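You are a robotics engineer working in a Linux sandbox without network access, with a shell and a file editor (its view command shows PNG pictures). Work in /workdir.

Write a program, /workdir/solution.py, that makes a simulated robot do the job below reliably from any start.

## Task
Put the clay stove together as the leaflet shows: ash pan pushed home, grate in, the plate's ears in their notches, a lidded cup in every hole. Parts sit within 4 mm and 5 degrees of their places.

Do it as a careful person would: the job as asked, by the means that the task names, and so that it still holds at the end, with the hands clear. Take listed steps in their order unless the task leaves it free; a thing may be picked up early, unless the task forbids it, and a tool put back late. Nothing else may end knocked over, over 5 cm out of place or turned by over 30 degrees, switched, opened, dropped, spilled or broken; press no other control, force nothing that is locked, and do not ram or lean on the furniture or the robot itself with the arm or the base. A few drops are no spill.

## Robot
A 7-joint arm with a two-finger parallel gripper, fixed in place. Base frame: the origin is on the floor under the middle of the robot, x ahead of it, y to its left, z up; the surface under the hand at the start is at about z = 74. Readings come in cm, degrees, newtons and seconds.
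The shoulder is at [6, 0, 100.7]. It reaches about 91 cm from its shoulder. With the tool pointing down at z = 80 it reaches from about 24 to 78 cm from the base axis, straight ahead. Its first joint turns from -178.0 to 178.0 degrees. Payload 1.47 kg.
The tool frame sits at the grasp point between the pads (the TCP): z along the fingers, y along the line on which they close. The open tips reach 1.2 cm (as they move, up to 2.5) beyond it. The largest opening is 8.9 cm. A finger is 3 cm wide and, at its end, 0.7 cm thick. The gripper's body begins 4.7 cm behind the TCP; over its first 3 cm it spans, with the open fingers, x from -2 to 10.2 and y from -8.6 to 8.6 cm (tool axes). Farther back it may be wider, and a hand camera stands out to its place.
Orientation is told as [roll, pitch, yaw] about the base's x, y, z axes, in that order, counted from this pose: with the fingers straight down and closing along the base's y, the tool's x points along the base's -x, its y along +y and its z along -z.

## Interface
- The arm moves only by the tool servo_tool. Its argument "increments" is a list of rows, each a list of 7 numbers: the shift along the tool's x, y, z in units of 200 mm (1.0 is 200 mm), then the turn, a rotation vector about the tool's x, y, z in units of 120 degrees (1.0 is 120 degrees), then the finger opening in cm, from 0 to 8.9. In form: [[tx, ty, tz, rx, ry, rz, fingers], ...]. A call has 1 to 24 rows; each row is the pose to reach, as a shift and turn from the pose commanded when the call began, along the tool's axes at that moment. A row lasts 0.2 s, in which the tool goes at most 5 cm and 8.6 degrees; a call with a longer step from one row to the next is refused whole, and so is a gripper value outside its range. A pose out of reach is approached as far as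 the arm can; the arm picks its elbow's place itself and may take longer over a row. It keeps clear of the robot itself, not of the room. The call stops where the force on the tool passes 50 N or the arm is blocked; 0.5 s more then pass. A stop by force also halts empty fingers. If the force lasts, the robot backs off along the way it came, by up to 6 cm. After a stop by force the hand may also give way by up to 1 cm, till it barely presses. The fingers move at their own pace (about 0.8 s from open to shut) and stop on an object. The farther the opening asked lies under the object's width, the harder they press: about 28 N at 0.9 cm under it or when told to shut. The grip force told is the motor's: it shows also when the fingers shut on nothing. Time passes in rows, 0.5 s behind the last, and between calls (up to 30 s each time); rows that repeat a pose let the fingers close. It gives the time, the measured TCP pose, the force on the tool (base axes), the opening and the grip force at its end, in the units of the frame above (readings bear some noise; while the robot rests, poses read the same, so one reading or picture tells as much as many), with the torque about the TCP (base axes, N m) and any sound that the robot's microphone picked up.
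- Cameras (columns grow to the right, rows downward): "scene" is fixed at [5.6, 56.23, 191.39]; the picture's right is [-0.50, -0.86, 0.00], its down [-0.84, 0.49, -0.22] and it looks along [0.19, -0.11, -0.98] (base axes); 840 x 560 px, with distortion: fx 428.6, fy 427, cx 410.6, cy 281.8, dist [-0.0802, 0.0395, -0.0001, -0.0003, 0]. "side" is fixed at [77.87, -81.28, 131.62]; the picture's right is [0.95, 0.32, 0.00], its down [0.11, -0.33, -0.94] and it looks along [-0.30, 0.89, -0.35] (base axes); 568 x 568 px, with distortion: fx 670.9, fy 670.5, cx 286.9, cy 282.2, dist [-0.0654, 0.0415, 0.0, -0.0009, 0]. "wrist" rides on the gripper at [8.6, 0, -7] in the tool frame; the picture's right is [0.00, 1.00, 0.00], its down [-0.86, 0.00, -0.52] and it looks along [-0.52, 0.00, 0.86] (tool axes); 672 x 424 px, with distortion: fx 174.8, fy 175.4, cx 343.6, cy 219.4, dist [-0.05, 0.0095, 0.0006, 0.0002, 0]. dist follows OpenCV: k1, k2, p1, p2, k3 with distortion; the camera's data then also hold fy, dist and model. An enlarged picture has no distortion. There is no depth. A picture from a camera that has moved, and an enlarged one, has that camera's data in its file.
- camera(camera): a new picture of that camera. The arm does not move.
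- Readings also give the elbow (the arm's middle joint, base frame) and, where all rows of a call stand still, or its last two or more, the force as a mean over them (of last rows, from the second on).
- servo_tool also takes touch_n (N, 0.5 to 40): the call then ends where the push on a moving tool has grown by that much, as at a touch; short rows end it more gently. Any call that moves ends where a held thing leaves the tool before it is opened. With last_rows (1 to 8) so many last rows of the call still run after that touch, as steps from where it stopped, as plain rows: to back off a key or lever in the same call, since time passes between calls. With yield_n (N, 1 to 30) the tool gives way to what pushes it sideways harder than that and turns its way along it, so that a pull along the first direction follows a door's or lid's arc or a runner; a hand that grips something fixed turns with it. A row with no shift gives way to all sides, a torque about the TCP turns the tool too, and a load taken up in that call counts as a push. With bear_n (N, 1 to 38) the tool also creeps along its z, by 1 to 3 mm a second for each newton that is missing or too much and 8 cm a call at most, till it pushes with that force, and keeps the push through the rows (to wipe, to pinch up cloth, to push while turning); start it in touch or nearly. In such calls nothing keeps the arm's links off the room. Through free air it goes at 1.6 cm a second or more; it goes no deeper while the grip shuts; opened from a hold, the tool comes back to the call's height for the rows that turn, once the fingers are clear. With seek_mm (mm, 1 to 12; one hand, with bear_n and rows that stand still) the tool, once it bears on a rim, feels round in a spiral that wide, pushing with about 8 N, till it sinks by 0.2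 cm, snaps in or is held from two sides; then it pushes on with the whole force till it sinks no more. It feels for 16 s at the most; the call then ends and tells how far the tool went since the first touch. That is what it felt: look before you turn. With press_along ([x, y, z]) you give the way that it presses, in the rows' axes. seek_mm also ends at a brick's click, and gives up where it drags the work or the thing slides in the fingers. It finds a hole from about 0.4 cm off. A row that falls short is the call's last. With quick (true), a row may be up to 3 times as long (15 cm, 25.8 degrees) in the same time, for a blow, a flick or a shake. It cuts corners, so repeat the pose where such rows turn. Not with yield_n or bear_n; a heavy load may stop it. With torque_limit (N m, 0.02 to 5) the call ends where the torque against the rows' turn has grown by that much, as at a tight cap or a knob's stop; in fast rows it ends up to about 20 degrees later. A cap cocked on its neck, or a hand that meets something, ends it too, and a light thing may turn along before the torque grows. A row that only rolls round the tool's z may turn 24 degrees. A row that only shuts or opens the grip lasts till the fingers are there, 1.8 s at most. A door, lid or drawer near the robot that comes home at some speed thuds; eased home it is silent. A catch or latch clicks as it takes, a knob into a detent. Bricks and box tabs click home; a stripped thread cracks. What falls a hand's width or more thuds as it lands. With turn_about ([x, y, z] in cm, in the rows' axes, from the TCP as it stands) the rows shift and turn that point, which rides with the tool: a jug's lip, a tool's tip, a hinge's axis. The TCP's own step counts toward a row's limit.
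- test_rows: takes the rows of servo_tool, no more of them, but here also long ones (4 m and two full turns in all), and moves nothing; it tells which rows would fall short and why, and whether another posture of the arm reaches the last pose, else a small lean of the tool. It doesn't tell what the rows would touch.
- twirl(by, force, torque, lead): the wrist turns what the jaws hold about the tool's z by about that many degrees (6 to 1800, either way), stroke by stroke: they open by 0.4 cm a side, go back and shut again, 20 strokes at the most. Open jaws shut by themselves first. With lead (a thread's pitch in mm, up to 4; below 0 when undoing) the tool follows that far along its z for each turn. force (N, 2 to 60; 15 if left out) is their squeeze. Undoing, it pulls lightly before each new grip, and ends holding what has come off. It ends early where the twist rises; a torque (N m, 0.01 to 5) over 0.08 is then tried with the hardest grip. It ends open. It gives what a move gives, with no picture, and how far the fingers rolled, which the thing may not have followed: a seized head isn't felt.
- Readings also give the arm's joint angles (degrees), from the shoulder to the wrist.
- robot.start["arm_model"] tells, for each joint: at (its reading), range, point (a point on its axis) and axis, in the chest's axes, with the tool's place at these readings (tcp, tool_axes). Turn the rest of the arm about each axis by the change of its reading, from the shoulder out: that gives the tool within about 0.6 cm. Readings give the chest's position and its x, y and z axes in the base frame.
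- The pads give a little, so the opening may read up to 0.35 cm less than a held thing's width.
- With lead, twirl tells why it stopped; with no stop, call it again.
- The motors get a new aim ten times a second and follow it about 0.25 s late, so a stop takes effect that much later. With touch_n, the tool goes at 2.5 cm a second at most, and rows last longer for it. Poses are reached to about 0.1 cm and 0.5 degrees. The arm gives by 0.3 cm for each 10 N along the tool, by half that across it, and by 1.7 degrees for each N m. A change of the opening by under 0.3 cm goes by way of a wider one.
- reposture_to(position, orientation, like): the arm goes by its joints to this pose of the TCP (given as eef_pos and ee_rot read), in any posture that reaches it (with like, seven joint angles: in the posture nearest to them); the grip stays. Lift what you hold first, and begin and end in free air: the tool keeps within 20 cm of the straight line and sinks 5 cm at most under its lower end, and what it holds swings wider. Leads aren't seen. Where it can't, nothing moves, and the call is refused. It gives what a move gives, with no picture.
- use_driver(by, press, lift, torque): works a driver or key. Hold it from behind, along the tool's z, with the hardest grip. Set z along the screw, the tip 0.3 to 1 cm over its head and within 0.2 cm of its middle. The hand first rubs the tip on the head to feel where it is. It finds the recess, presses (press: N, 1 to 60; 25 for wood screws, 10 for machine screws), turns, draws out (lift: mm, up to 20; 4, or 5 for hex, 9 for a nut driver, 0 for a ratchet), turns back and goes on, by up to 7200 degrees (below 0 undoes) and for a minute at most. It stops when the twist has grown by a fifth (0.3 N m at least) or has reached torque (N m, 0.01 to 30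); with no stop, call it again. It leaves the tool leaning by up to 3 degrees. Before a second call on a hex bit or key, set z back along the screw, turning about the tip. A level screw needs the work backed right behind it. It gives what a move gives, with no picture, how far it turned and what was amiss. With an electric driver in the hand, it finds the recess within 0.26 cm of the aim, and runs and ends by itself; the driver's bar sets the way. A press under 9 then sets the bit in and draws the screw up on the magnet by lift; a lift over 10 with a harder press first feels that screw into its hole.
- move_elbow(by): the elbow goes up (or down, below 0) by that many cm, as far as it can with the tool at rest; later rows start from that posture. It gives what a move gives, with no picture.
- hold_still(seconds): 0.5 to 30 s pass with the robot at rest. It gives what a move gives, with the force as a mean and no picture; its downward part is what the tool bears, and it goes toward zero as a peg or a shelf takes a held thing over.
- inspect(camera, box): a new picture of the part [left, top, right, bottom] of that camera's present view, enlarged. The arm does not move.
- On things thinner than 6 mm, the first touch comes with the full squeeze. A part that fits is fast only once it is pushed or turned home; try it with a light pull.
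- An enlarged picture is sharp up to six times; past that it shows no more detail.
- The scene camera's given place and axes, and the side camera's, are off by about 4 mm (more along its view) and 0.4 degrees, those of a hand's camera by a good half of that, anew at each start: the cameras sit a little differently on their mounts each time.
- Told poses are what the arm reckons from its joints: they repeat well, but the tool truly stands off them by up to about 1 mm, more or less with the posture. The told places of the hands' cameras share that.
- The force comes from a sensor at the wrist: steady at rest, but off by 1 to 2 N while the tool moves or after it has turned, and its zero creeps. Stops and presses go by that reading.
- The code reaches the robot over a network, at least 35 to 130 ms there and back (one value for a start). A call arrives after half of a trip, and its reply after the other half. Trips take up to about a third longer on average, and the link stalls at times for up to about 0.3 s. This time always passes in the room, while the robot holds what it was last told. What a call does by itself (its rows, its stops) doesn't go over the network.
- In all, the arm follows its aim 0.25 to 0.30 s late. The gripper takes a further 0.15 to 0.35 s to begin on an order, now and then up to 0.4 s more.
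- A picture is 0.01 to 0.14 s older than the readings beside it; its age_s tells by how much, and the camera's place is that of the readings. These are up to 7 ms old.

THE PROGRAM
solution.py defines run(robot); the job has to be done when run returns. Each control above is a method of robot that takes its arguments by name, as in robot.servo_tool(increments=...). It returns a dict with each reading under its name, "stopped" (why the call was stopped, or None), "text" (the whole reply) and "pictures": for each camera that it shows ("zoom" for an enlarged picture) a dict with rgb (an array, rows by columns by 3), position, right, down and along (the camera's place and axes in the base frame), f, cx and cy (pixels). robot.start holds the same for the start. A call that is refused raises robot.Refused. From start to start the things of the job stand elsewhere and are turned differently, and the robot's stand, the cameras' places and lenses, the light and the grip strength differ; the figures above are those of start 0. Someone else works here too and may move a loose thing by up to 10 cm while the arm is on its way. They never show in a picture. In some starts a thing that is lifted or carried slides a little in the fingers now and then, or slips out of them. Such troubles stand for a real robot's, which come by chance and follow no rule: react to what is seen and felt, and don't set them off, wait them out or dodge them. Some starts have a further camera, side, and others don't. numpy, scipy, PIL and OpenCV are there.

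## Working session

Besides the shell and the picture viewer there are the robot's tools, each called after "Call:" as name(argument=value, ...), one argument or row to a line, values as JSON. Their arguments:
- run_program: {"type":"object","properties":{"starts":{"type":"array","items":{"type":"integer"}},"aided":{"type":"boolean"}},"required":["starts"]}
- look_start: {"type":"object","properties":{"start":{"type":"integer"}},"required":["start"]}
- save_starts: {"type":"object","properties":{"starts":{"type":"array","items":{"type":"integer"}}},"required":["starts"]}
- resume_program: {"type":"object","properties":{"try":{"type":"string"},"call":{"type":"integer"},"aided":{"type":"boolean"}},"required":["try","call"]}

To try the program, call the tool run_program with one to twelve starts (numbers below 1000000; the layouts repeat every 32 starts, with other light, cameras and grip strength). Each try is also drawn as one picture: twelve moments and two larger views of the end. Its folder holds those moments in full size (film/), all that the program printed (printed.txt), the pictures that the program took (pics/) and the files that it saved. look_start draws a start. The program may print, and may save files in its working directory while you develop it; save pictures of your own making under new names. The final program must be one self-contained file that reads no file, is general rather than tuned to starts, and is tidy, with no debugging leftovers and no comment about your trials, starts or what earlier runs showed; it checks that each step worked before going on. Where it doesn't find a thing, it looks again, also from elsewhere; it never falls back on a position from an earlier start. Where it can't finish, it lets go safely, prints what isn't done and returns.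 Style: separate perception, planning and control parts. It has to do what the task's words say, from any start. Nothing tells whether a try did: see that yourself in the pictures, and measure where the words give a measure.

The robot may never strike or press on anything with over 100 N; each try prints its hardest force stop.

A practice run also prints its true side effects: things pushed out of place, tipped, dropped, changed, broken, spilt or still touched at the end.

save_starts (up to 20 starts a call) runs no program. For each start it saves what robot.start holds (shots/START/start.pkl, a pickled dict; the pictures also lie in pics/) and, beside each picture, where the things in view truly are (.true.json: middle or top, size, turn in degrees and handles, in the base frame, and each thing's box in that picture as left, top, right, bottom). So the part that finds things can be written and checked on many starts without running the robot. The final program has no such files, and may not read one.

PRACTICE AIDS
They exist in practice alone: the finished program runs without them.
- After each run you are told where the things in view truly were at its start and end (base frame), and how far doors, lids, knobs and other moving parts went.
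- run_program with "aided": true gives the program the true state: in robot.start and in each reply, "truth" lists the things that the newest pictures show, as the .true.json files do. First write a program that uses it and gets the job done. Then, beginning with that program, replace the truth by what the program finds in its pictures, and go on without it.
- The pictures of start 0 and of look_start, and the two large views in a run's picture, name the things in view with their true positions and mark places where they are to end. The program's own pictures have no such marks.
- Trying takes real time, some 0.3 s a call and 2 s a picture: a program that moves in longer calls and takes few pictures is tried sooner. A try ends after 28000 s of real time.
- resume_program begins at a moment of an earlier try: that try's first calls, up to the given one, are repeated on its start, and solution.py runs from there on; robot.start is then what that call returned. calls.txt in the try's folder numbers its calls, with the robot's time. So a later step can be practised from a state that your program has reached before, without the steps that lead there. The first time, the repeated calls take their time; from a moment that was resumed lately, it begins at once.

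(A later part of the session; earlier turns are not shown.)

```bash
cd /workdir; cat src/c_planning.py src/d_control.py
```

```text
# ======================================================================================
# Planning
# ======================================================================================

LEANS = (0, 10, -10, 20, 30, 38)
HEADING_STEP = 15
CARRY_HEIGHT = 5.5     # clears every part that lies on the table
DOOR_LEAN = -5         # keeps the palm off the stove's rim while the pan goes in


def twist_of(tool):
    """How far the hand is turned from the middle of its last joint's range."""
    return wrapped(yaw_of(tool) - bearing(tool[:3, 3] - SHOULDER))


def wrist_distance(tool):
    """The distance from the shoulder to the wrist's centre, which lies beside the tool's axis."""
    behind = tool[:3, 3] - 24.7 * tool[:3, 2] - SHOULDER
    along = behind @ tool[:3, 2]
    return np.hypot(along, np.linalg.norm(behind - along * tool[:3, 2]) - 7.6)


def strain(tool):
    """How awkward a pose is for the arm; infinite where it is out of reach."""
    distance, twist = wrist_distance(tool), abs(twist_of(tool))
    if not 15 < distance < 64:
        return np.inf
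    return ((max(distance - 58, 22 - distance, 0) / 2.5) ** 2
            + (twist / 120) ** 2 + (max(twist - 130, 0) / 25) ** 2)


def grip_pose(pose, grip, heading, lean):
    """The tool pose that grips an upright part; leaning pads take it near their lowest corner."""
    sine = np.sin(np.radians(lean))
    contact = np.clip(1.7 * sine, -0.9, 0.9)
    point = moved(pose, grip.point) + [0, 0, (1.5 - abs(contact)) * abs(sine)]
    return hand_pose(point, heading, lean) @ frame((contact, 0, -tip_depth(grip.width)))


def placing_pose(tool, kind, hold, goal):
    """The pose near `tool` that brings a part, held at `hold`, to `goal`."""
    yaw = yaw_of(tool @ hold)
    if kind.period:
        yaw += wrapped(yaw_of(goal) - yaw, kind.period)
    return upright(*goal[:3, 3], yaw) @ inverse(hold)


def viewing_height(kind):
    """How far above its grip the wrist camera sees the whole of a part."""
    return 3 + 0.7 * kind.radius


def polar_pose(direction, distance, z, twist=0.0, lean=0.0, roll=0.0):
    """A tool pose told by its direction and distance from the shoulder."""
    position = moved(upright(*SHOULDER[:2], 0, direction), (distance, 0, z))
    return hand_pose(position, direction + twist, lean, roll)


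@dataclass
class Transfer:
    """How the hand is turned to take a part, and where it stands to put it down."""
    heading: float
    lean: float
    release: np.ndarray


class Planner:
    """Chooses grips, routes and free places among the things of a world."""

    def __init__(self, world):
        self.world = world

    def _columns(self, without):
        things = [(part.kind, part.pose) for part in self.world.parts if part is not without]
        if self.world.stove is not None:
            things.append((STOVE, self.world.stove))
        return np.reshape([(*moved(pose, (x, y, height)), radius) for kind, pose in things
                           for x, y, radius, height in kind.columns], (-1, 4))

    def _gaps(self, points, without):
        """How far each point lies beside and above each obstacle."""
        columns = self._columns(without)
        beside = np.linalg.norm(points[:, None, :2] - columns[:, :2], axis=2) - columns[:, 3]
        above = points[:, 2:] - columns[:, 2]
        if self.world.leaflet is not None:
            x, y, z = moved(inverse(self.world.leaflet), points).T
            half_width, depth, height = LEAFLET_CORNERS.max(0)
            beside = np.c_[beside, np.max([abs(x) - half_width, -y, y - depth], axis=0) - 2.5]
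            above = np.c_[above, z - height * np.clip((y + 2.5) / depth, 0, 1.1)]
        return beside, above

    def clearance(self, points, without=None):
        """How far a body of these points lies from the nearest obstacle that reaches up to it."""
        beside, above = self._gaps(points, without)
        return np.maximum(beside, above)[:, above.min(0) < 0.25].min(initial=np.inf)

    def _cost(self, tool, part, rise):
        cost = max(strain(tool), strain(raised(tool, rise)))
        if np.isfinite(cost):
            gap = self.clearance(moved(tool, hand_points(part.kind.grip.opening)), part)
            cost += 4 * max(1.8 - gap, 0) ** 2 + (100 if gap < 0.2 else 0)
        return cost

    def _options(self, part, pose, lean, rise):
        """The (cost, heading in the part's frame, tool pose) of each way to grip a part at a pose."""
        turns = (-90, 90) if part.kind is PAN else range(0, 360, HEADING_STEP)
        tools = [grip_pose(pose, part.kind.grip, yaw_of(pose) + turn, lean) for turn in turns]
        return [(self._cost(tool, part, rise), turn, tool) for turn, tool in zip(turns, tools)]

    def transfer(self, part, goal, any_yaw=False):
        """The best way to bring a part to a goal in one grip; None if there is none."""
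        period = HEADING_STEP if any_yaw else part.kind.period or HEADING_STEP
        best, least = None, np.inf
        for lean in LEANS:
            if abs(lean) / 8 < least:
                picks = self._options(part, part.pose, lean, viewing_height(part.kind))
                for pick, put in product(picks, self._options(part, goal, lean, 5.0)):
                    cost = (pick[0] + put[0] + abs(lean) / 8
                            + abs(twist_of(pick[2]) - twist_of(put[2])) / 360)
                    if cost < least and put[0] < 100 and (pick[1] - put[1]) % period == 0:
                        best, least = Transfer(yaw_of(pick[2]), lean, put[2]), cost
        return best

    def pan_transfer(self, pan, goal):
        """The grip with which the pan goes into the door: the camera over its handle."""
        pick, put = (grip_pose(pose, PAN.grip, yaw_of(pose) - 90, DOOR_LEAN) for pose in (pan.pose, goal))
        if self._cost(pick, pan, viewing_height(PAN)) < 100:
            return Transfer(yaw_of(pick), DOOR_LEAN, put)
        return None

    def _doorway_gap(self, points):
        """How far points lie from the strip before the door that the pan and the hand need."""
        x, y, _ = moved(inverse(self.world.stove), points).T
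        return np.max([abs(x) - 7, -33 - y, y + 7], axis=0)

    def in_doorway(self):
        return [part for part in self.world.parts if part.kind is not PAN and not part.seated
                and self._doorway_gap(moved(part.pose, part.kind.hull)).min() < 0]

    def free_place(self, part):
        """A pose near a part at which it is out of the way and easy to reach."""
        shifts = np.arange(-60.0, 61.0, 2.0)
        points = lattice(part.pose[0, 3] + shifts, part.pose[1, 3] + shifts, [TABLE_Z])
        distance = np.linalg.norm((points - SHOULDER)[:, :2], axis=1)
        room = np.min([self._gaps(points, part)[0].min(1) - 2.8, self._doorway_gap(points) - 1,
                       np.linalg.norm(points - self.world.stove[:3, 3], axis=1) - STOVE_RADIUS - 7,
                       self.world.inside_table(points) - 5], axis=0) - part.kind.radius
        cost = (np.linalg.norm(points - part.pose[:3, 3], axis=1) + 30 * np.maximum(-room, 0)
                + 5 * np.maximum(abs(distance - 47) - 15, 0))
        return upright(*points[cost.argmin()], yaw_of(part.pose))

    def lookout(self, point, height, twist=0.0):
        """A tool pose from which the wrist camera looks down at a point."""
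        heading = bearing(point - SHOULDER) + twist
        tools = [hand_pose(point, heading, lean) @ frame((shift, 0, -height))
                 for lean in (0, 10, -10, 20, 30) for shift in (0, -4)]
        return min(tools, key=lambda tool: strain(tool) + apart(tool, frame(point)) / 3)

    def route(self, start, goal, last_joint, opening, load=None, hold=None):
        """Poses from start to goal: round the shoulder, and up and down as the obstacles demand."""
        def polar(tool, near_twist):
            offset = tool[:3, 3] - SHOULDER
            twist = near_twist + wrapped(twist_of(tool) - near_twist)
            return np.array([bearing(offset), np.hypot(*offset[:2]), 0, twist, *hand_angles(tool)[1:]])

        first, last = polar(start, -last_joint), polar(goal, 0.0)
        count = 2 + int(np.linalg.norm((last - first) * [0.7, 0.7, 0, 0.17, 0.3, 0.3]))
        level = [polar_pose(*values) for values in np.linspace(first, last, count)]
        body = hand_points(opening) if load is None else np.r_[hand_points(opening), moved(hold, load.kind.hull)]
        heights = np.array([self._safe_height(moved(tool, body), load) for tool in level])
        heights[[0, -1]] = np.maximum(heights[[0, -1]], [start[2, 3], goal[2, 3]])
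        heights = np.minimum(np.maximum.accumulate(heights), np.maximum.accumulate(heights[::-1])[::-1])
        heights = (heights - 1.5 * abs(np.arange(count) - np.arange(count)[:, None])).max(1)
        return [raised(tool, height) for tool, height in zip(level, heights)] + [goal]

    def _safe_height(self, points, without):
        """How far these points have to be lifted to pass over everything near them."""
        beside, above = self._gaps(points, without)
        return max(TABLE_Z + CARRY_HEIGHT - points[:, 2].min(), 2.0 - above[beside < 2.5].min(initial=np.inf))


# ======================================================================================
# Control
# ======================================================================================


def rotation_vector(pose):
    return Rotation.from_matrix(pose[:3, :3]).as_rotvec(degrees=True)


def paced(path, stride):
    """Rows along a path that gather speed, go at most `stride` and 7 degrees each, and ease off."""
    path = np.array(path)
    marks = np.cumsum([0] + [max(np.linalg.norm(step[:3, 3]) / stride,
                                 np.linalg.norm(rotation_vector(step)) / 7.0, 1e-4)
                             for step in inverse(path[:-1]) @ path[1:]])
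    ramp = np.arange(1, np.ceil(marks[-1]) + 3)
    progress = np.cumsum(np.minimum(3, np.minimum(ramp, ramp[::-1])))
    stops = progress / progress[-1] * marks[-1]
    rows = np.tile(np.eye(4), (len(stops), 1, 1))
    rows[:, :3, :3] = Slerp(marks, Rotation.from_matrix(path[:, :3, :3]))(stops).as_matrix()
    rows[:, :3, 3] = np.stack([np.interp(stops, marks, axis) for axis in path[:, :3, 3].T], 1)
    return rows


def offset(pose, other):
    """The shift and the turn that lead from one pose to another, in the first one's axes."""
    step = inverse(pose) @ other
    return step[:3, 3], rotation_vector(step)


def difference(pose, other):
    """How unlike two poses are; 5 degrees count as a centimetre."""
    shift, turn = offset(pose, other)
    return np.hypot(np.linalg.norm(shift), np.linalg.norm(turn) / 5)


class Arm:
    """Moves the tool and keeps the newest readings."""

    ROWS_PER_CALL = 22
    SHIFT_SLACK, TURN_SLACK = 0.08, 0.4     # by this much the tool may rest beside its aim

    def __init__(self, robot):
        self.robot = robot
        self._take(robot.start)
        self.aim = self.pose
        self.fingers = min(self.opening, WIDEST)

    def _take(self, reply):
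        roll, pitch, yaw = reply["ee_rot"]
        self.pose = hand_pose(reply["eef_pos"], yaw - 180, pitch, roll)
        self.opening = reply["grip_width"]
        self.joints = reply["joint angles"]
        self.elbow = np.array(reply["elbow"])
        return reply.get("stopped")

    def _send(self, poses, **options):
        """Runs rows to these poses; gives why they were stopped, or None."""
        for first in range(0, len(poses), self.ROWS_PER_CALL):
            batch = poses[first:first + self.ROWS_PER_CALL]
            rows = [np.r_[shift / 20, turn / 120, self.fingers].tolist()
                    for shift, turn in (offset(self.aim, pose) for pose in batch)]
            stopped = self._take(self.robot.servo_tool(increments=rows, **options))
            reached = min(batch, key=partial(difference, self.pose)) if stopped else batch[-1]
            shift, turn = offset(reached, self.pose)
            self.aim = reached @ frame(shift - shift.clip(-self.SHIFT_SLACK, self.SHIFT_SLACK),
                                       turn - turn.clip(-self.TURN_SLACK, self.TURN_SLACK))
            if stopped or difference(reached, self.pose) > 0.8:
                return stopped or "out of reach"
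        return None

    def move(self, *path, stride=3.0):
        """Goes through free air along these poses."""
        stopped = self._send(paced([self.aim, *path], stride))
        if stopped:
            raise Setback(f"the arm did not arrive: {stopped}")

    def feel(self, goal, force=5.0, stride=0.5):
        """Goes slowly toward a pose till it meets this force; tells whether it was stopped."""
        return self._send(paced([self.aim, goal], stride), touch_n=force) is not None

    def grip(self, opening):
        """Sets the fingers and waits for them."""
        self.fingers = float(np.clip(opening, 0, WIDEST))
        self._send([self.aim])

    def raise_elbow(self):
        """Brings the elbow back up when it has drifted to one side."""
        side = unit(np.cross(moved(self.pose, (0, 0, -24.7)) - SHOULDER, (0, 0, 1)))
        if abs((self.elbow - SHOULDER) @ side) > 12:
            self._take(self.robot.move_elbow(by=20))
```

```bash
cd /workdir; cat src/e_job.py dev/wrap.py dev/build.sh dev/lib.py
```

```text
# ======================================================================================
# The job
# ======================================================================================

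# Where the pan's middle lies along the stove's y axis.
PAN_CLEAR, PAN_AT_DOOR, PAN_HALF_IN = -22.8, -19.4, -14.6
PAN_HOME = CHAMBER_BACK - PAN_NOSE


class Job:
    """Assembles the stove step by step and checks each step."""

    def __init__(self, robot):
        self.robot = robot
        self.arm = Arm(robot)
        self.eyes = Eyes(robot, self.arm)
        self.world = World(SHOULDER[:2])
        self.planner = Planner(self.world)
        self.load = None    # the part in the fingers
        self.hold = None    # its pose in the tool's frame

    # ---- Moving and looking ----

    def travel(self, goal):
        self.arm.raise_elbow()
        opening = self.load.kind.grip.width if self.load else self.arm.fingers
        self.arm.move(*self.planner.route(self.arm.aim, goal, self.arm.joints[-1], opening, self.load, self.hold))
        self.check_load()

    def check_load(self):
        if self.load and self.arm.opening < self.load.kind.grip.width - 0.6:
            raise Setback(f"the {self.load.kind.name} slipped out")

    def wide_views(self):
        """Views of the whole table: with the arm drawn to either side, then from the wrist."""
        side = -np.copysign(80, self.eyes.scene_position[1])
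        for direction in (side, -side):
            self.travel(polar_pose(direction, 32, TABLE_Z + 34))
            yield self.eyes.scene()
        for direction in np.linspace(-side, side, 5):
            self.travel(polar_pose(direction, 48, TABLE_Z + 34, lean=25))
            yield self.eyes.wrist()

    def survey(self, kinds):
        """Looks round till the stove, the leaflet and all parts of these kinds are known."""
        for view in self.wide_views():
            self.world.survey(view)
            if not self.world.lacks(kinds):
                return
        if self.world.stove is None:
            raise Setback("the stove is not in sight")

    def stove_view(self):
        return self.eyes.close_up(moved(self.world.stove, ring(STOVE_RADIUS + 2.5, STOVE_HEIGHT)))

    def find_things(self):
        """Finds everything, then measures the stove and the wrist camera's mounting together."""
        self.survey(LOOSE_KINDS)
        top = moved(self.world.stove, (0, 0, STOVE_HEIGHT))
        views = []
        for twist, height in ((0, 16), (-100, 11), (0, 9), (100, 11)):
            self.travel(self.planner.lookout(top, height, twist))
            views.append(self.stove_view())
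        fix, stove, share = calibrate(views, measure_empty_stove(views[0], self.world.stove)[0])
        if share < 0.45:
            self.world.stove = None
            raise Setback("the stove could not be measured")
        offset = stove[:3, 3] - self.world.stove[:3, 3]
        self.eyes.correct(fix, offset)
        self.world.shift(offset)
        self.world.stove = stove

    def loose(self, kind):
        """The part of this kind that is to be taken next: the one nearest to the stove."""
        if not self.world.of(kind, seated=False):
            self.survey([kind])
        parts = self.world.of(kind, seated=False)
        if not parts:
            raise Setback(f"no loose {kind.name} is in sight")
        return min(parts, key=lambda part: apart(part.pose, self.world.stove))

    def part_view(self, kind, pose):
        return self.eyes.close_up(moved(pose, kind.hull * [1.15, 1.15, 1] + np.sign(kind.hull) * [1, 1, 0]))

    # ---- Taking and putting ----

    def pick(self, part, plan):
        """Takes a part by the transfer that `plan()` gives for its present place; gives that transfer."""
        kind, grip = part.kind, part.kind.grip
        self.arm.fingers = grip.opening
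        for _ in range(4):
            transfer = plan()
            if transfer is None:
                raise Setback(f"the {kind.name} is out of reach")
            above = raised(grip_pose(part.pose, grip, transfer.heading, transfer.lean), viewing_height(kind))
            if apart(above, self.arm.pose) < 1.5 and difference(above, self.arm.pose) < 4 and _:
                break
            self.travel(above)
            self.world.notice(self.eyes.wrist(), part.pose[:2, 3], 20)
            if part not in self.world.parts:
                raise Setback(f"the {kind.name} is no longer where it was")
        pose, share = measure(self.part_view(kind, part.pose), kind.edges, part.pose, reach=0.7)
        if share < 0.5:
            self.world.parts.remove(part)
            raise Setback(f"the {kind.name} could not be measured")
        heading = transfer.heading + (yaw_of(pose) - yaw_of(part.pose) if kind.period else 0)
        part.pose = pose
        self.grasp(grip, grip_pose(pose, grip, heading, transfer.lean))
        self.load, self.hold = part, inverse(self.arm.pose) @ pose
        self.hold[1, 3] -= moved(self.hold, grip.point)[1]
        return transfer

    def grasp(self, grip, tool):
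        """Comes down round a part and closes the fingers on it."""
        self.arm.move(raised(tool, 3.2), stride=2.0)
        if self.arm.feel(tool, 6):
            raise Setback("the fingers met something on the way down")
        self.arm.grip(grip.width - 1.2)
        if abs(self.arm.opening - grip.width) > 0.4:
            raise Setback("the fingers did not close on the part")

    def look_at_load(self):
        """Sees how the load lies in the fingers."""
        kind = self.load.kind
        hold, share = measure_held(self.part_view(kind, self.arm.pose @ self.hold), kind, self.hold)
        if share > 0.4:
            self.hold = hold

    def put(self, goal, release, approach):
        """Carries the load to `approach` above a goal, lowers it till it rests there, and lets go."""
        part = self.load
        self.travel(raised(release, approach))
        self.look_at_load()
        release = placing_pose(release, part.kind, self.hold, goal)
        self.arm.move(raised(release, approach))
        self.arm.feel(raised(release, 1.2), 4) or self.arm.feel(raised(release, -0.5), 4, stride=0.18)
        self.check_load()
        if self.arm.pose[2, 3] - release[2, 3] > 0.5:
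            raise Setback(f"the {part.kind.name} did not go down")
        self.let_go()

    def let_go(self):
        part = self.load
        part.pose, self.load = self.arm.pose @ self.hold, None
        self.arm.grip(part.kind.grip.opening)
        self.arm.move(raised(self.arm.aim, viewing_height(part.kind)), stride=2.0)

    def shift(self, part, goal):
        """Sets a part down elsewhere on the table."""
        transfer = self.pick(part, lambda: self.planner.transfer(part, goal, any_yaw=part.kind is not PAN))
        goal = upright(*goal[:3, 3], yaw_of(transfer.release @ self.hold))
        self.put(goal, transfer.release, CARRY_HEIGHT)
        part.pose = goal

    def seat(self, kind, place, approach):
        """Brings a part to its place in the stove and sees that it sits there."""
        part, goal = self.loose(kind), self.world.stove @ place
        if self.planner.transfer(part, goal) is None:
            self.shift(part, self.planner.free_place(part))
        transfer = self.pick(part, lambda: self.planner.transfer(part, goal))
        self.put(goal, transfer.release, approach)
        pose, share = measure(self.part_view(kind, goal), kind.edges, goal, UNSETTLED)
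        part.pose, part.seated = goal, True

    # ---- The steps ----

    def pan_at(self, y, lift=0.0):
        return self.world.stove @ upright(0, y, SILL_Z + lift)

    def start_pan(self):
        """Clears the way to the door and slides the pan's nose in."""
        for part in self.planner.in_doorway():
            self.shift(part, self.planner.free_place(part))
        pan = self.loose(PAN)
        if self.planner.pan_transfer(pan, self.pan_at(PAN_CLEAR)) is None:
            self.shift(pan, self.pan_at(PAN_CLEAR, -SILL_Z))
        transfer = self.pick(pan, lambda: self.planner.pan_transfer(pan, self.pan_at(PAN_CLEAR)))
        self.travel(raised(transfer.release, CARRY_HEIGHT))

        def tool_at(y, x=0.0, lift=0.3):
            return self.pan_at(y, lift) @ upright(x, 0, 0) @ inverse(self.hold)

        for x in (0, 0.17, -0.17, 0.34, -0.34):
            self.look_at_load()
            if self.arm.feel(tool_at(PAN_AT_DOOR, x)):
                raise Setback("something stands before the door")
            if not self.arm.feel(tool_at(PAN_HALF_IN, x), stride=0.25):
                break
            self.arm.move(tool_at(PAN_AT_DOOR, x), stride=0.6)
        else:
            raise Setback("the ash pan caught at the door")
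        self.arm.feel(tool_at(PAN_HALF_IN, x, -0.1), 3, stride=0.15)
        self.let_go()

    def push_pan_home(self):
        pan = self.world.of(PAN)[0]
        pan.pose, share = measure(self.part_view(PAN, pan.pose), PAN.edges[84:], pan.pose, UNSETTLED)
        heading = yaw_of(self.world.stove) - 90

        def behind(pose, gap, lean=0):
            return grip_pose(pose @ upright(0, -gap, 0), PAN_PUSH, heading, lean)

        start = min((behind(pan.pose, 1.0, lean) for lean in (0, 10, 20)), key=strain)
        self.arm.fingers = PAN_PUSH.opening
        self.arm.move(raised(start, 4.0), stride=2.0)
        if self.arm.feel(raised(start, 0.3)):
            raise Setback("the fingers met something on the way down")
        home = self.pan_at(PAN_HOME)
        self.arm.feel(behind(home, 0.8), 6) or self.arm.feel(behind(home, -0.8), 5, stride=0.1)
        short = apart(self.arm.pose, behind(home, 0))
        self.arm.move(self.arm.aim @ frame((1, 0, 0)), raised(behind(home, 1.5), 5), stride=1.5)
        pose, share = measure(self.part_view(PAN, home), PAN.edges[84:], home)
        pan.pose, pan.seated = home, True

    def steps(self):
        yield "finding the parts", self.find_things
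        yield "ash pan in the door", self.start_pan
        yield "ash pan pushed home", self.push_pan_home
        yield "grate", partial(self.seat, GRATE, upright(0, 0, GRATE_Z), 4.0)
        yield "mould plate", partial(self.seat, PLATE, upright(0, 0, PLATE_Z), 3.0)
        holes = sorted(HOLES, key=lambda hole: -apart(self.world.stove @ upright(*hole, 0), frame(SHOULDER)))
        for kind, z, approach in ((CUP, CUP_Z, 3.5), (LID, LID_Z, 3.5)):
            for number, hole in enumerate(holes, 1):
                yield f"{kind.name} {number}", partial(self.seat, kind, upright(*hole, z), approach)

    def recover(self):
        if self.load:
            self.world.parts.remove(self.load)
            self.load = None
        self.arm.grip(self.arm.opening + 2.5)
        self.arm.move(raised(self.arm.aim, 5))
        self.world.notice(self.eyes.wrist(), self.arm.pose[:2, 3], 20)

    def run(self):
        for name, step in self.steps():
            for _ in range(4):
                try:
                    step()
                    break
                except Setback as setback:
                    print(f"{name}: {setback}")
                    self.recover()
            else:
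                return
        self.travel(self.planner.lookout(moved(self.world.stove, (0, 0, STOVE_HEIGHT)), 18))
        self.stove_view()


def run(robot):
    Job(robot).run()


# ---- DEV ----
import pickle as _pk, time as _tm, traceback as _tb
np.set_printoptions(precision=2, suppress=True, linewidth=200)
_N={'clay stove':STOVE,'ash pan':PAN,'fire grate':GRATE,'mould plate':PLATE,'clay cake cup':CUP,'clay cup lid':LID}
class _D: f=None; truth=None; n=0; t=0; job=None; rec=[]; pics=0; prev=None; depth=0
def _log(*a):
    print('[%d %.0f]'%(_D.n,_D.t),' '*_D.depth,*a,file=_D.f,flush=True)
def _fmt(o): return '%s %s yaw %s tilt %s z %s'%(o['name'][-5:],o['centre'],o.get('yaw'),o.get('tilt'),o.get('foot_top_z'))
class _R:
    def __init__(s,r): s._r=r; s.start=r.start; s.Refused=r.Refused
    def __getattr__(s,k):
        fn=getattr(s._r,k)
        def call(**kw):
            _D.n+=1
            try: r=fn(**kw)
            except s._r.Refused as e:
                _log('REFUSED',k,e); raise
            _D.t=r.get('time_s',_D.t)
            for p in r.get('pictures',{}).values(): _D.pics+=1; p['id']=_D.n
            if k not in('camera','inspect'):
                extra={q:r[q] for q in r if q not in ('stopped','text','time_s','eef_pos','ee_rot','force','mean force','torque','grip_width','finger_force','joint angles','elbow',"joints allow a turn about the tool's z of",'chest position','chest axes','truth','pictures')}
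                _log('.',k[:5],len(kw.get('increments',[])),kw.get('touch_n',''),r['eef_pos'],r['ee_rot'],'F',r['force'],'w',r['grip_width'],'q',[round(q) for q in r['joint angles']],('STOP '+r['stopped'][:150]) if r['stopped'] else '',extra or '', r['text'][:120].replace('\n',' ') if k=='move_elbow' or 'short' in r['text'] else '')
            if r.get('truth'):
                T=r['truth']; held=_D.job and _D.job.load
                if _D.prev is not None:
                    for o in T:
                        same=[p for p in _D.prev if p['name']==o['name']]
                        near=held and _N.get(o['name']) is held.kind and np.linalg.norm(np.array(o['centre'])-(r.get('eef_pos') or _D.job.arm.pose[:3,3]))<6
                        if near and 'eef_pos' in r and k=='servo_tool': _log('     held',np.subtract(o['centre'],r['eef_pos']),'yaw',o['yaw'],'tilt',o['tilt'],o['foot_top_z'])
                        if not near and not any(np.linalg.norm(np.subtract(p['centre'],o['centre']))<0.15 and abs(p.get('tilt',0)-o.get('tilt',0))<2 for p in same): _log('   CHANGED',_fmt(o))
                _D.prev=T+[p for p in (_D.prev or []) if p not in T][:60]; _D.truth=T
            return r
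        return call
def _vs(kind,pose):
    c=[o for o in _D.truth or [] if _N.get(o['name']) is kind]
    if not c: return ''
    h=max(q[3] for q in kind.columns); mid=moved(pose,(0,0,h/2))
    o=min(c,key=lambda o:np.linalg.norm(mid-o['centre']))
    return 'err %s dyaw %.1f true tilt %s'%(mid-o['centre'],wrapped(yaw_of(pose)-o['yaw'],kind.period or 360) if kind.period or kind is STOVE else 0,o.get('tilt'))
def _kind(edges):
    for k in _N.values():
        if edges is k.edges or edges.base is k.edges: return k
    for k in _N.values():
        if (np.abs(k.edges['point']-edges['point'][0]).sum(1)<1e-6).any(): return k
_view_init=View.__init__
def _vi(s,picture,fix): _view_init(s,picture,fix); s.id=picture.get('id'); s.picture=picture
View.__init__=_vi
def _pack(v): return dict(pic={k:(cv2.imencode('.jpg',np.asarray(x),[1,96])[1] if k=='rgb' else x) for k,x in v.picture.items()},fix=inverse(v.told)@v.pose,tool=v.tool,clear=np.packbits(v.clear))
_views={}
_measure=measure
def measure(view,edges,guess,*a,**k):
    p,s=_measure(view,edges,guess,*a,**k); kind=_kind(edges)
    _log('measure pic',view.id,kind and kind.name,p[:3,3],'yaw %.1f tilt %.1f share %.2f'%(yaw_of(p),tilt_of(p),s),'moved',p[:3,3]-guess[:3,3],_vs(kind,p) if kind else '')
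    _views[view.id]=_pack(view); _D.rec.append(dict(id=view.id,kind=kind and kind.name,edges=edges,guess=guess,pose=p,share=s,truth=_D.truth))
    return p,s
_calibrate=calibrate
def calibrate(views,stove):
    f,p,s=_calibrate(views,stove); _log('calibrate',f[:3,3],rotation_vector(f),p[:3,3],'yaw %.2f share %.2f'%(yaw_of(p),s),_vs(STOVE,p))
    for v in views: _views[v.id]=dict(_pack(v),fix=f); _D.rec.append(dict(id=v.id,kind='stove',edges=STOVE.edges,guess=stove,pose=p,share=s,truth=_D.truth))
    return f,p,s
def _trace(cls,name):
    fn=getattr(cls,name)
    def w(s,*a,**k):
        _log('>',name,*[x.kind.name+str(x.pose[:3,3]) if isinstance(x,Part) else x.name for x in a if isinstance(x,(Part,Kind))]); _D.depth+=1
        try: return fn(s,*a,**k)
        except Setback as e:
            if not getattr(e,'seen',0): e.seen=1; _log('SETBACK',e)
            raise
        finally:
            _D.depth-=1
            if cls is World:
                _views[a[0].id]=_pack(a[0]); _log('world pic',a[0].id,' '.join('%s(%.1f,%.1f)'%(p.kind.name[-5:],*p.pose[:2,3]) for p in s.parts if not p.seated), *(['leaflet',s.leaflet[:2,3],round(yaw_of(s.leaflet))] if name=='survey' and s.leaflet is not None else []))
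    setattr(cls,name,w)
for _c in [c for c in list(globals().values()) if isinstance(c,type) and c.__name__ in ('Job','Handler')]:
    for _n,_f in list(vars(_c).items()):
        if callable(_f) and _n not in('__init__','run','steps','wide_views','check_load','pan_at','part_view','stove_view','travel','holding','place_of'): _trace(_c,_n)
_trace(World,'survey'); _trace(World,'notice')
_send0=Arm._send
def _send(s,poses,**k):
    r=_send0(s,poses,**k)
    if not r:
        a,b=offset(poses[-1],s.pose); c,d=offset(poses[-1],s.aim)
        if abs(c).max()>0.01 or abs(d).max()>0.03: _log('   miss',a,b)
    return r
Arm._send=_send
_job_init=Job.__init__
def _ji(s,r): _job_init(s,r); _D.job=getattr(s,'hand',s)
Job.__init__=_ji
_run=run
def run(robot):
    _D.f=open('log.txt','w'); _D.truth=_D.prev=robot.start.get('truth'); t0=_tm.time(); c0=_tm.process_time()
    try: _run(_R(robot))
    except Exception: _log(_tb.format_exc()); print(_tb.format_exc()[-700:])
    _log('END real %.0f cpu %.0f pics %d'%(_tm.time()-t0,_tm.process_time()-c0,_D.pics))
    if _D.truth:
        o=[o for o in _D.truth if o['name']=='clay stove']
        if o:
            S=inverse(upright(*o[0]['centre'][:2],74,o[0]['yaw']))
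            for q in _D.truth: _log('FINAL',q['name'],moved(S,q['centre']),round(wrapped(q.get('yaw',0)-o[0]['yaw'])),q.get('tilt'))
    _pk.dump(dict(rec=_D.rec,views=_views),open('rec.pkl','wb'))
#!/bin/bash
cd /workdir
cat src/[a-z]_*.py > solution.py
if [ "$1" != "final" ]; then cat dev/wrap.py >> solution.py; for f in "$@"; do cat $f >> solution.py; done; fi
python3 -c "import solution" && wc -l solution.py
import sys,pickle,json,glob,time,os
sys.path.insert(0,'/workdir/dev'); from montage import montage
exec(''.join(open(f).read() for f in sorted(glob.glob('/workdir/src/[a-z]_*.py'))))
np.set_printoptions(precision=2,suppress=True,linewidth=170)
N={'clay stove':STOVE,'ash pan':PAN,'fire grate':GRATE,'mould plate':PLATE,'clay cake cup':CUP,'clay cup lid':LID}
K={k.name:k for k in N.values()}
def load(run):
    d=sorted(glob.glob(f'/workdir/runs/{run}*'))[0]; return pickle.load(open(d+'/rec.pkl','rb'))
def view(R,i,fix=None):
    e=R['views'][i]; pic=dict(e['pic']); pic['rgb']=cv2.imdecode(pic['rgb'],1)
    v=View(pic,e['fix'] if fix is None else fix); v.tool=e['tool']; v.rgb=pic['rgb']; v.id=i
    v.clear=np.unpackbits(e['clear'])[:v.clear.size].reshape(v.clear.shape).copy(); return v
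def draw(v,edges,pose,im=None):
    if im is None:
        im=np.array(v.rgb[...,::-1]); im=(255*(im/255.)**0.75).astype(np.uint8); im[v.clear==0]=im[v.clear==0]//4*3+np.array([50,0,0],np.uint8)
        cv2.putText(im,str(v.id),(5,25),0,0.8,(255,255,0),2)
    if edges is None: return im
    P=inverse(v.pose)@pose
    pts,nm,_=find_edges(v,edges,P,0.12)
    q=moved(P,edges['point']); facing=-(np.cross(edges['tangent']@P[:3,:3].T,P[:3,2])*unit(q)).sum(1)
    for p in v.project(moved(pose,edges['point'][(edges['side']==0)|(edges['side']*facing>0.03)])): cv2.circle(im,tuple(int(round(x)) for x in p),1,(0,0,255),-1)
    ok=np.abs((moved(P,pts)*nm).sum(1))<0.07
    for p in v.project(moved(pose,pts[ok])): cv2.circle(im,tuple(int(round(x)) for x in p),1,(0,255,0),-1)
    return im
if __name__=='__main__':
    R=load(sys.argv[1]); ims=[]
    for i in map(int,sys.argv[2:]):
        v=view(R,i); im=draw(v,None,None)
        rs=[r for r in R['rec'] if r['id']==i]
        for r in {r['kind']:r for r in rs}.values(): im=draw(v,r['edges'],r['pose'],im)
        ims.append(im)
    montage(ims,'/workdir/view/m.jpg',2 if len(ims)<5 else 3,672 if len(ims)<5 else 520)
```

```bash
cd /workdir; ls runs; ls runs/013_start20 runs/013_start20/film; cat runs/013_start20/printed.txt; grep -v '^\[[0-9 ]*\] *\. \|held' runs/013_start20/log.txt | cut -c1-220 | head -150
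```

```text
003_start5
004_start20
005_start20
008_start20
009_start20
010_start20
011_start20
012_start20
013_start20
runs/013_start20:
calls.txt
film
film.png
log.txt
pics
printed.txt
rec.pkl
solution.py

runs/013_start20/film:
00_0s.png
01_20s.png
02_47s.png
03_70s.png
04_95s.png
05_125s.png
06_156s.png
07_198s.png
08_250s.png
09_316s.png
10_391s.png
11_472s.png
ash pan in the door: the arm did not arrive: stopped in row 8: the held thing left the tool; the commanded pose is now the measured one
cup 5: the cup is no longer where it was
cup 6: the arm did not arrive: stopped in row 9: the held thing left the tool; the commanded pose is now the measured one
[2 0]  > find_things
[2 0]   > survey
[6 11]    > survey
[6 11]     > notice
[6 11]     world pic 6 h pan(40.1,58.4) grate(42.2,36.6) plate(64.7,55.7) cup(33.2,-13.1) cup(44.5,2.6) cup(46.7,-28.5) cup(56.6,-5.4) cup(62.5,-19.6) cup(64.9,1.8) lid(32.7,-4.5) lid(34.0,8.8) lid(34.5,-26.9) lid(45.6,-
[6 11]    world pic 6 h pan(40.1,58.4) grate(42.2,36.6) plate(64.7,55.7) cup(33.2,-13.1) cup(44.5,2.6) cup(46.7,-28.5) cup(56.6,-5.4) cup(62.5,-19.6) cup(64.9,1.8) lid(32.7,-4.5) lid(34.0,8.8) lid(34.5,-26.9) lid(45.6,-5
[15 35]   measure pic 9 stove [54.99 20.38 74.  ] yaw 1.6 tilt 0.0 share 0.63 moved [ 0.45  1.23 -0.  ] err [-0.01  0.38 -0.  ] dyaw 91.6 true tilt 0
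[15 35]   measure pic 9 stove [54.94 20.39 73.99] yaw -90.7 tilt 0.0 share 0.65 moved [-0.05  0.01 -0.01] err [-0.06  0.39 -0.01] dyaw -0.7 true tilt 0
[15 35]   calibrate [ 0.11  0.15 -0.11] [0.08 0.31 0.1 ] [55.02 20.1  73.99] yaw -90.35 share 0.90 err [ 0.02  0.1  -0.01] dyaw -0.4 true tilt 0
[15 35]  > start_pan
[15 35]   > loose ash pan
[15 35]   > pick ash pan[40.62 59.35 74.  ]
[18 44]    > notice
[18 44]    world pic 18 h pan(41.3,59.6) grate(42.7,37.6) plate(65.2,56.7) cup(33.7,-12.1) cup(45.0,3.6) cup(47.2,-27.5) cup(57.0,-4.5) cup(63.0,-18.7) cup(65.4,2.7) lid(33.2,-3.5) lid(34.5,9.8) lid(35.0,-26.0) lid(46.1,
[19 44]    measure pic 19 ash pan [41.14 59.42 74.  ] yaw -13.1 tilt 0.0 share 0.67 moved [-0.15 -0.15  0.  ] err [0.04 0.12 0.  ] dyaw -1.1 true tilt 0
[19 44]    > grasp
[23 53]      CHANGED h pan [40.9, 59.0, 75.6] yaw -15.0 tilt 0 z [74.0, 77.2]
[23 53]  > recover
[24 54]      miss [ 0.03  0.12 -0.  ] [ 0.17 -0.1  -0.3 ]
[26 56]   > notice
[26 56]   world pic 26 grate(42.7,37.6) plate(65.2,56.7) cup(33.7,-12.1) cup(45.0,3.6) cup(47.2,-27.5) cup(57.0,-4.5) cup(63.0,-18.7) cup(65.4,2.7) lid(33.2,-3.5) lid(34.5,9.8) lid(35.0,-26.0) lid(46.1,-4.7) lid(50.1,-14
[26 56]  > start_pan
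[26 56]   > loose ash pan
[26 56]   > pick ash pan[40.65 59.45 74.  ]
[28 58]    > notice
[28 58]    world pic 28 grate(42.7,37.6) plate(65.2,56.7) cup(33.7,-12.1) cup(45.0,3.6) cup(47.2,-27.5) cup(57.0,-4.5) cup(63.0,-18.7) cup(65.4,2.7) lid(33.2,-3.5) lid(34.5,9.8) lid(35.0,-26.0) lid(46.1,-4.7) lid(50.1,-1
[29 58]    measure pic 29 ash pan [40.98 59.09 74.  ] yaw -15.3 tilt 0.0 share 0.69 moved [-0.01 -0.18  0.  ] err [0.08 0.09 0.  ] dyaw -0.3 true tilt 0
[29 58]    > grasp
[35 76]   > look_at_load
[36 76]    measure pic 36 ash pan [32.23 20.22 79.69] yaw -90.4 tilt 2.6 share 0.69 moved [-0.15  0.04 -0.28] err [-0.    0.02  0.09] dyaw -0.4 true tilt 3
[37 80]      miss [-0.09 -0.04  0.05] [-0.26  0.03  0.14]
[39 86]   > let_go
[40 88]       CHANGED h pan [40.5, 20.2, 76.0] yaw -90.0 tilt 2 z [74.0, 78.0]
[41 90]  > push_pan_home
[42 90]   measure pic 42 ash pan [40.32 20.27 74.34] yaw -90.3 tilt 2.8 share 0.97 moved [-0.23  0.11 -0.3 ] err [-0.1   0.05 -0.06] dyaw -0.3 true tilt 2
[43 93]      miss [ 0.02 -0.09  0.02] [-0.2  -0.2  -0.05]
[44 95]      miss [-0.  -0.1  0. ] [-0.2  -0.2  -0.05]
[45 100]      CHANGED h pan [48.8, 20.2, 76.2] yaw -90.0 tilt 0 z [74.6, 77.8]
[46 103]      CHANGED h pan [49.5, 20.1, 76.2] yaw -90.0 tilt 0 z [74.6, 77.8]
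[48 106]   measure pic 48 ash pan [50.02 20.47 74.59] yaw -91.3 tilt 0.0 share 0.22 moved [0.5  0.33 0.  ] err [ 0.52  0.27 -0.01] dyaw -1.3 true tilt 0
[48 106]  > seat grate
[48 106]   > loose grate
[48 106]   > pick grate[42.67 37.6  74.  ]
[49 111]       miss [-0.01 -0.07 -0.13] [ 0.1  0.1 -0.3]
[50 111]    > notice
[50 111]    world pic 50 grate(42.7,37.8) plate(65.2,56.7) cup(33.7,-12.1) cup(45.0,3.6) cup(47.2,-27.5) cup(57.0,-4.5) cup(63.0,-18.7) cup(65.4,2.7) lid(33.2,-3.5) lid(34.5,9.8) lid(35.0,-26.0) lid(46.1,-4.7) lid(50.1,-
[51 111]    measure pic 51 grate [42.73 37.77 74.  ] yaw -2.2 tilt 0.0 share 1.00 moved [ 0.05 -0.04 -0.  ] err [ 0.03  0.07 -0.  ] dyaw 0.0 true tilt 0
[51 111]    > grasp
[54 117]   > put
[55 121]    > look_at_load
[56 121]     measure pic 56 grate [55.   20.18 82.95] yaw -32.6 tilt 0.0 share 0.95 moved [-0.11 -0.08  0.01] err [-0.    0.08  0.05] dyaw 0.0 true tilt 0
[59 127]    > let_go
[62 130]   measure pic 62 grate [55.12 20.23 79.02] yaw -90.3 tilt 0.4 share 0.92 moved [0.1  0.13 0.03] err [0.03 0.03 0.02] dyaw 0.0 true tilt 0
[62 130]  > seat mould plate
[62 130]   > loose mould plate
[62 130]   > pick mould plate[65.21 56.7  74.  ]
[63 135]       miss [-0.01 -0.1  -0.04] [ 0.05  0.1  -0.06]
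[64 135]    > notice
[64 135]    world pic 64 plate(65.1,57.1) cup(33.7,-12.1) cup(45.0,3.6) cup(47.2,-27.5) cup(57.0,-4.5) cup(63.0,-18.7) cup(65.4,2.7) lid(33.2,-3.5) lid(34.5,9.8) lid(35.0,-26.0) lid(46.1,-4.7) lid(50.1,-14.2) lid(58.5,-2
[65 135]    measure pic 65 mould plate [65.28 56.84 74.  ] yaw 172.6 tilt 0.0 share 0.88 moved [ 0.19 -0.22  0.  ] err [-0.02  0.04  0.  ] dyaw -0.4 true tilt 0
[65 135]    > grasp
[66 138]        miss [ 0.07 -0.16 -0.09] [ 0.07 -0.   -0.09]
[67 140]        miss [ 0.15 -0.06 -0.05] [ 0.07 -0.   -0.09]
[68 142]   > put
[69 146]    > look_at_load
[70 146]     measure pic 70 mould plate [54.93 20.21 86.57] yaw 90.0 tilt 0.0 share 0.95 moved [-0.11  0.03 -0.02] err [0.12 0.11 0.07] dyaw -0.0 true tilt 0
[73 152]    > let_go
[76 156]   measure pic 76 mould plate [55.12 20.19 84.01] yaw -90.0 tilt 1.2 share 0.58 moved [0.1  0.09 0.27] err [0.04 0.05 0.31] dyaw 0.0 true tilt 0
[76 156]  > seat cup
[76 156]   > loose cup
[76 156]   > pick cup[45.03  3.56 74.  ]
[78 161]    > notice
[78 161]    world pic 78 cup(33.7,-12.1) cup(45.2,3.7) cup(47.2,-27.5) cup(57.1,-4.4) cup(63.0,-18.7) cup(64.9,2.2) lid(33.3,-3.3) lid(34.5,10.1) lid(35.0,-26.0) lid(46.0,-4.7) lid(50.0,-14.1) lid(58.5,-27.5)
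[79 163]       miss [ 0.09 -0.07  0.02] [ 0.05 -0.1  -0.3 ]
[80 163]    > notice
[80 163]    world pic 80 cup(33.7,-12.1) cup(45.1,3.8) cup(47.2,-27.5) cup(57.2,-4.4) cup(63.0,-18.7) cup(64.7,2.4) lid(33.0,-3.0) lid(34.7,9.8) lid(35.0,-26.0) lid(46.1,-4.7) lid(50.0,-14.1) lid(58.5,-27.5)
[81 163]    measure pic 81 cup [45.12  3.7  74.  ] yaw 0.0 tilt 0.0 share 1.00 moved [-0.   -0.09  0.  ] err [0.02 0.1  0.  ] dyaw 0.0 true tilt 0
[81 163]    > grasp
[84 169]   > put
[85 173]    > look_at_load
[86 173]     measure pic 86 cup [61.94 20.08 87.41] yaw 74.2 tilt 0.7 share 0.93 moved [ 0.06 -0.06  0.05] err [0.04 0.08 0.11] dyaw 0.0 true tilt 0
[89 179]    > let_go
[92 182]   measure pic 92 cup [61.92 20.17 83.98] yaw -90.4 tilt 0.1 share 1.00 moved [0.1  0.11 0.12] err [0.02 0.07 0.08] dyaw 0.0 true tilt 0
[92 182]  > seat cup
[92 182]   > loose cup
[92 182]   > pick cup[64.71  2.44 74.  ]
[93 185]       miss [ 0.06 -0.04  0.13] [-0.  -0.1 -0.2]
[94 185]    > notice
[94 185]    world pic 94 cup(33.7,-12.1) cup(47.2,-27.5) cup(57.2,-4.4) cup(63.0,-17.9) cup(65.3,2.9) lid(33.0,-3.0) lid(34.7,9.8) lid(35.0,-26.0) lid(46.1,-4.7) lid(50.2,-13.7) lid(58.5,-27.5)
[95 185]    measure pic 95 cup [65.42  2.89 74.  ] yaw -0.0 tilt 0.0 share 0.99 moved [ 0.09 -0.06  0.  ] err [0.02 0.09 0.  ] dyaw 0.0 true tilt 0
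[95 185]    > grasp
[97 190]        miss [ 0.13 -0.03  0.07] [ 0.2 -0.1 -0.4]
[98 191]   > put
[100 198]    > look_at_load
[101 198]     measure pic 101 cup [58.44 25.93 87.32] yaw 119.7 tilt 0.6 share 0.89 moved [ 0.04  0.   -0.11] err [ 0.04 -0.08  0.02] dyaw 0.0 true tilt 0
[104 204]    > let_go
[107 207]   measure pic 107 cup [58.47 26.11 83.94] yaw -90.4 tilt 0.3 share 1.00 moved [0.01 0.14 0.08] err [ 0.06 -0.    0.04] dyaw 0.0 true tilt 0
[107 207]  > seat cup
[107 207]   > loose cup
[107 207]   > pick cup[57.18 -4.37 74.  ]
[109 212]       miss [0.05 0.09 0.1 ] [ 0.2  0.2 -0.3]
[110 212]    > notice
[110 212]    world pic 110 cup(33.7,-12.1) cup(47.2,-27.5) cup(56.8,-4.3) cup(62.8,-18.7) lid(33.0,-3.0) lid(34.7,9.8) lid(35.0,-26.0) lid(46.2,-4.4) lid(50.2,-13.7) lid(58.5,-27.5)
[111 212]    measure pic 111 cup [56.97 -4.33 74.  ] yaw 0.1 tilt 0.0 share 1.00 moved [0.12 0.02 0.  ] err [-0.03 -0.03  0.  ] dyaw 0.0 true tilt 0
[111 212]    > grasp
[114 218]   > put
[115 221]    > look_at_load
[116 221]     measure pic 116 cup [58.38 14.27 87.48] yaw 59.6 tilt 0.0 share 0.90 moved [ 0.04 -0.03  0.06] err [ 0.08 -0.03  0.08] dyaw 0.0 true tilt 0
[119 227]    > let_go
[122 230]   measure pic 122 cup [58.47 14.32 83.98] yaw -90.4 tilt 0.4 share 1.00 moved [0.09 0.13 0.12] err [0.07 0.01 0.08] dyaw 0.0 true tilt 0
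[122 230]  > seat cup
[122 230]   > loose cup
[122 230]   > pick cup[ 33.7  -12.14  74.  ]
[123 235]       miss [ 0.04 -0.03  0.18] [ 0.3  0.2 -0.3]
[124 235]    > notice
[124 235]    world pic 124 cup(33.7,-11.8) cup(47.2,-27.5) cup(62.8,-18.7) lid(34.7,9.8) lid(35.0,-25.8) lid(46.4,-4.5) lid(50.0,-14.3) lid(58.5,-27.5) cup(33.7,-4.4)
[125 235]    measure pic 125 cup [ 33.77 -11.85  74.  ] yaw -0.0 tilt 0.0 share 1.00 moved [ 0.11 -0.1   0.  ] err [0.07 0.05 0.  ] dyaw 0.0 true tilt 0
[125 235]    > grasp
[126 238]        miss [ 0.08 -0.01  0.13] [ 0.3 -0.2 -0.2]
[128 241]        CHANGED e cup [33.9, -11.8, 75.2] yaw 7.0 tilt 0 z [74.0, 76.4]
[128 241]   > put
[129 246]       miss [-0.03 -0.03 -0.11] [ 0.1  -0.   -0.05]
[129 246]    > look_at_load
[130 246]     measure pic 130 cup [51.7  26.11 87.56] yaw 44.7 tilt 0.5 share 0.91 moved [ 0.01 -0.05  0.06] err [-0.    0.11  0.06] dyaw 0.0 true tilt 0
[133 252]    > let_go
[136 255]   measure pic 136 cup [51.76 26.05 83.97] yaw -90.4 tilt 0.4 share 1.00 moved [0.1  0.04 0.11] err [0.05 0.05 0.07] dyaw 0.0 true tilt 0
[136 255]  > seat cup
[136 255]   > loose cup
[136 255]   > pick cup[33.65 -4.37 74.  ]
[137 259]       miss [ 0.09 -0.03  0.22] [ 0.3  0.1 -0. ]
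[138 259]    > notice
[138 259]    world pic 138 cup(47.2,-27.5) cup(62.8,-18.7) lid(34.7,9.7) lid(34.9,-25.3) lid(46.2,-4.8) lid(50.0,-14.3) lid(58.5,-27.5) lid(33.3,-3.4)
[138 259]    SETBACK the cup is no longer where it was
[138 259]  > recover
[141 262]   > notice
[141 262]   world pic 141 cup(47.2,-27.5) cup(62.8,-18.7) lid(34.7,9.9) lid(34.9,-25.3) lid(46.1,-4.8) lid(50.0,-14.3) lid(58.5,-27.5) lid(33.4,-3.3)
[141 262]  > seat cup
[141 262]   > loose cup
[141 262]   > pick cup[ 62.83 -18.72  74.  ]
[143 266]    > notice
[143 266]    world pic 143 cup(47.2,-27.5) cup(63.0,-18.4) lid(34.7,9.9) lid(34.9,-25.3) lid(46.1,-4.8) lid(50.4,-13.9) lid(58.4,-27.6) lid(33.4,-3.3)
[144 266]    measure pic 144 cup [ 63.01 -18.45  74.  ] yaw 0.1 tilt 0.0 share 1.00 moved [ 0.04 -0.    0.  ] err [0.01 0.05 0.  ] dyaw 0.0 true tilt 0
[144 266]    > grasp
[145 268]        miss [ 0.1  -0.06  0.11] [ 0.2 -0.  -0. ]
[147 272]   > put
[148 276]    > look_at_load
[149 276]     measure pic 149 cup [51.51 14.33 87.37] yaw 29.9 tilt 0.5 share 0.89 moved [ 0.01 -0.05  0.04] err [0.01 0.03 0.07] dyaw 0.0 true tilt 0
[150 277]       miss [ 0.04  0.08 -0.12] [0.33 0.1  0.15]
[152 282]    > let_go
[153 283]        CHANGED e cup [51.7, 14.3, 85.3] yaw -55.0 tilt 4 z [83.8, 86.7]
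```

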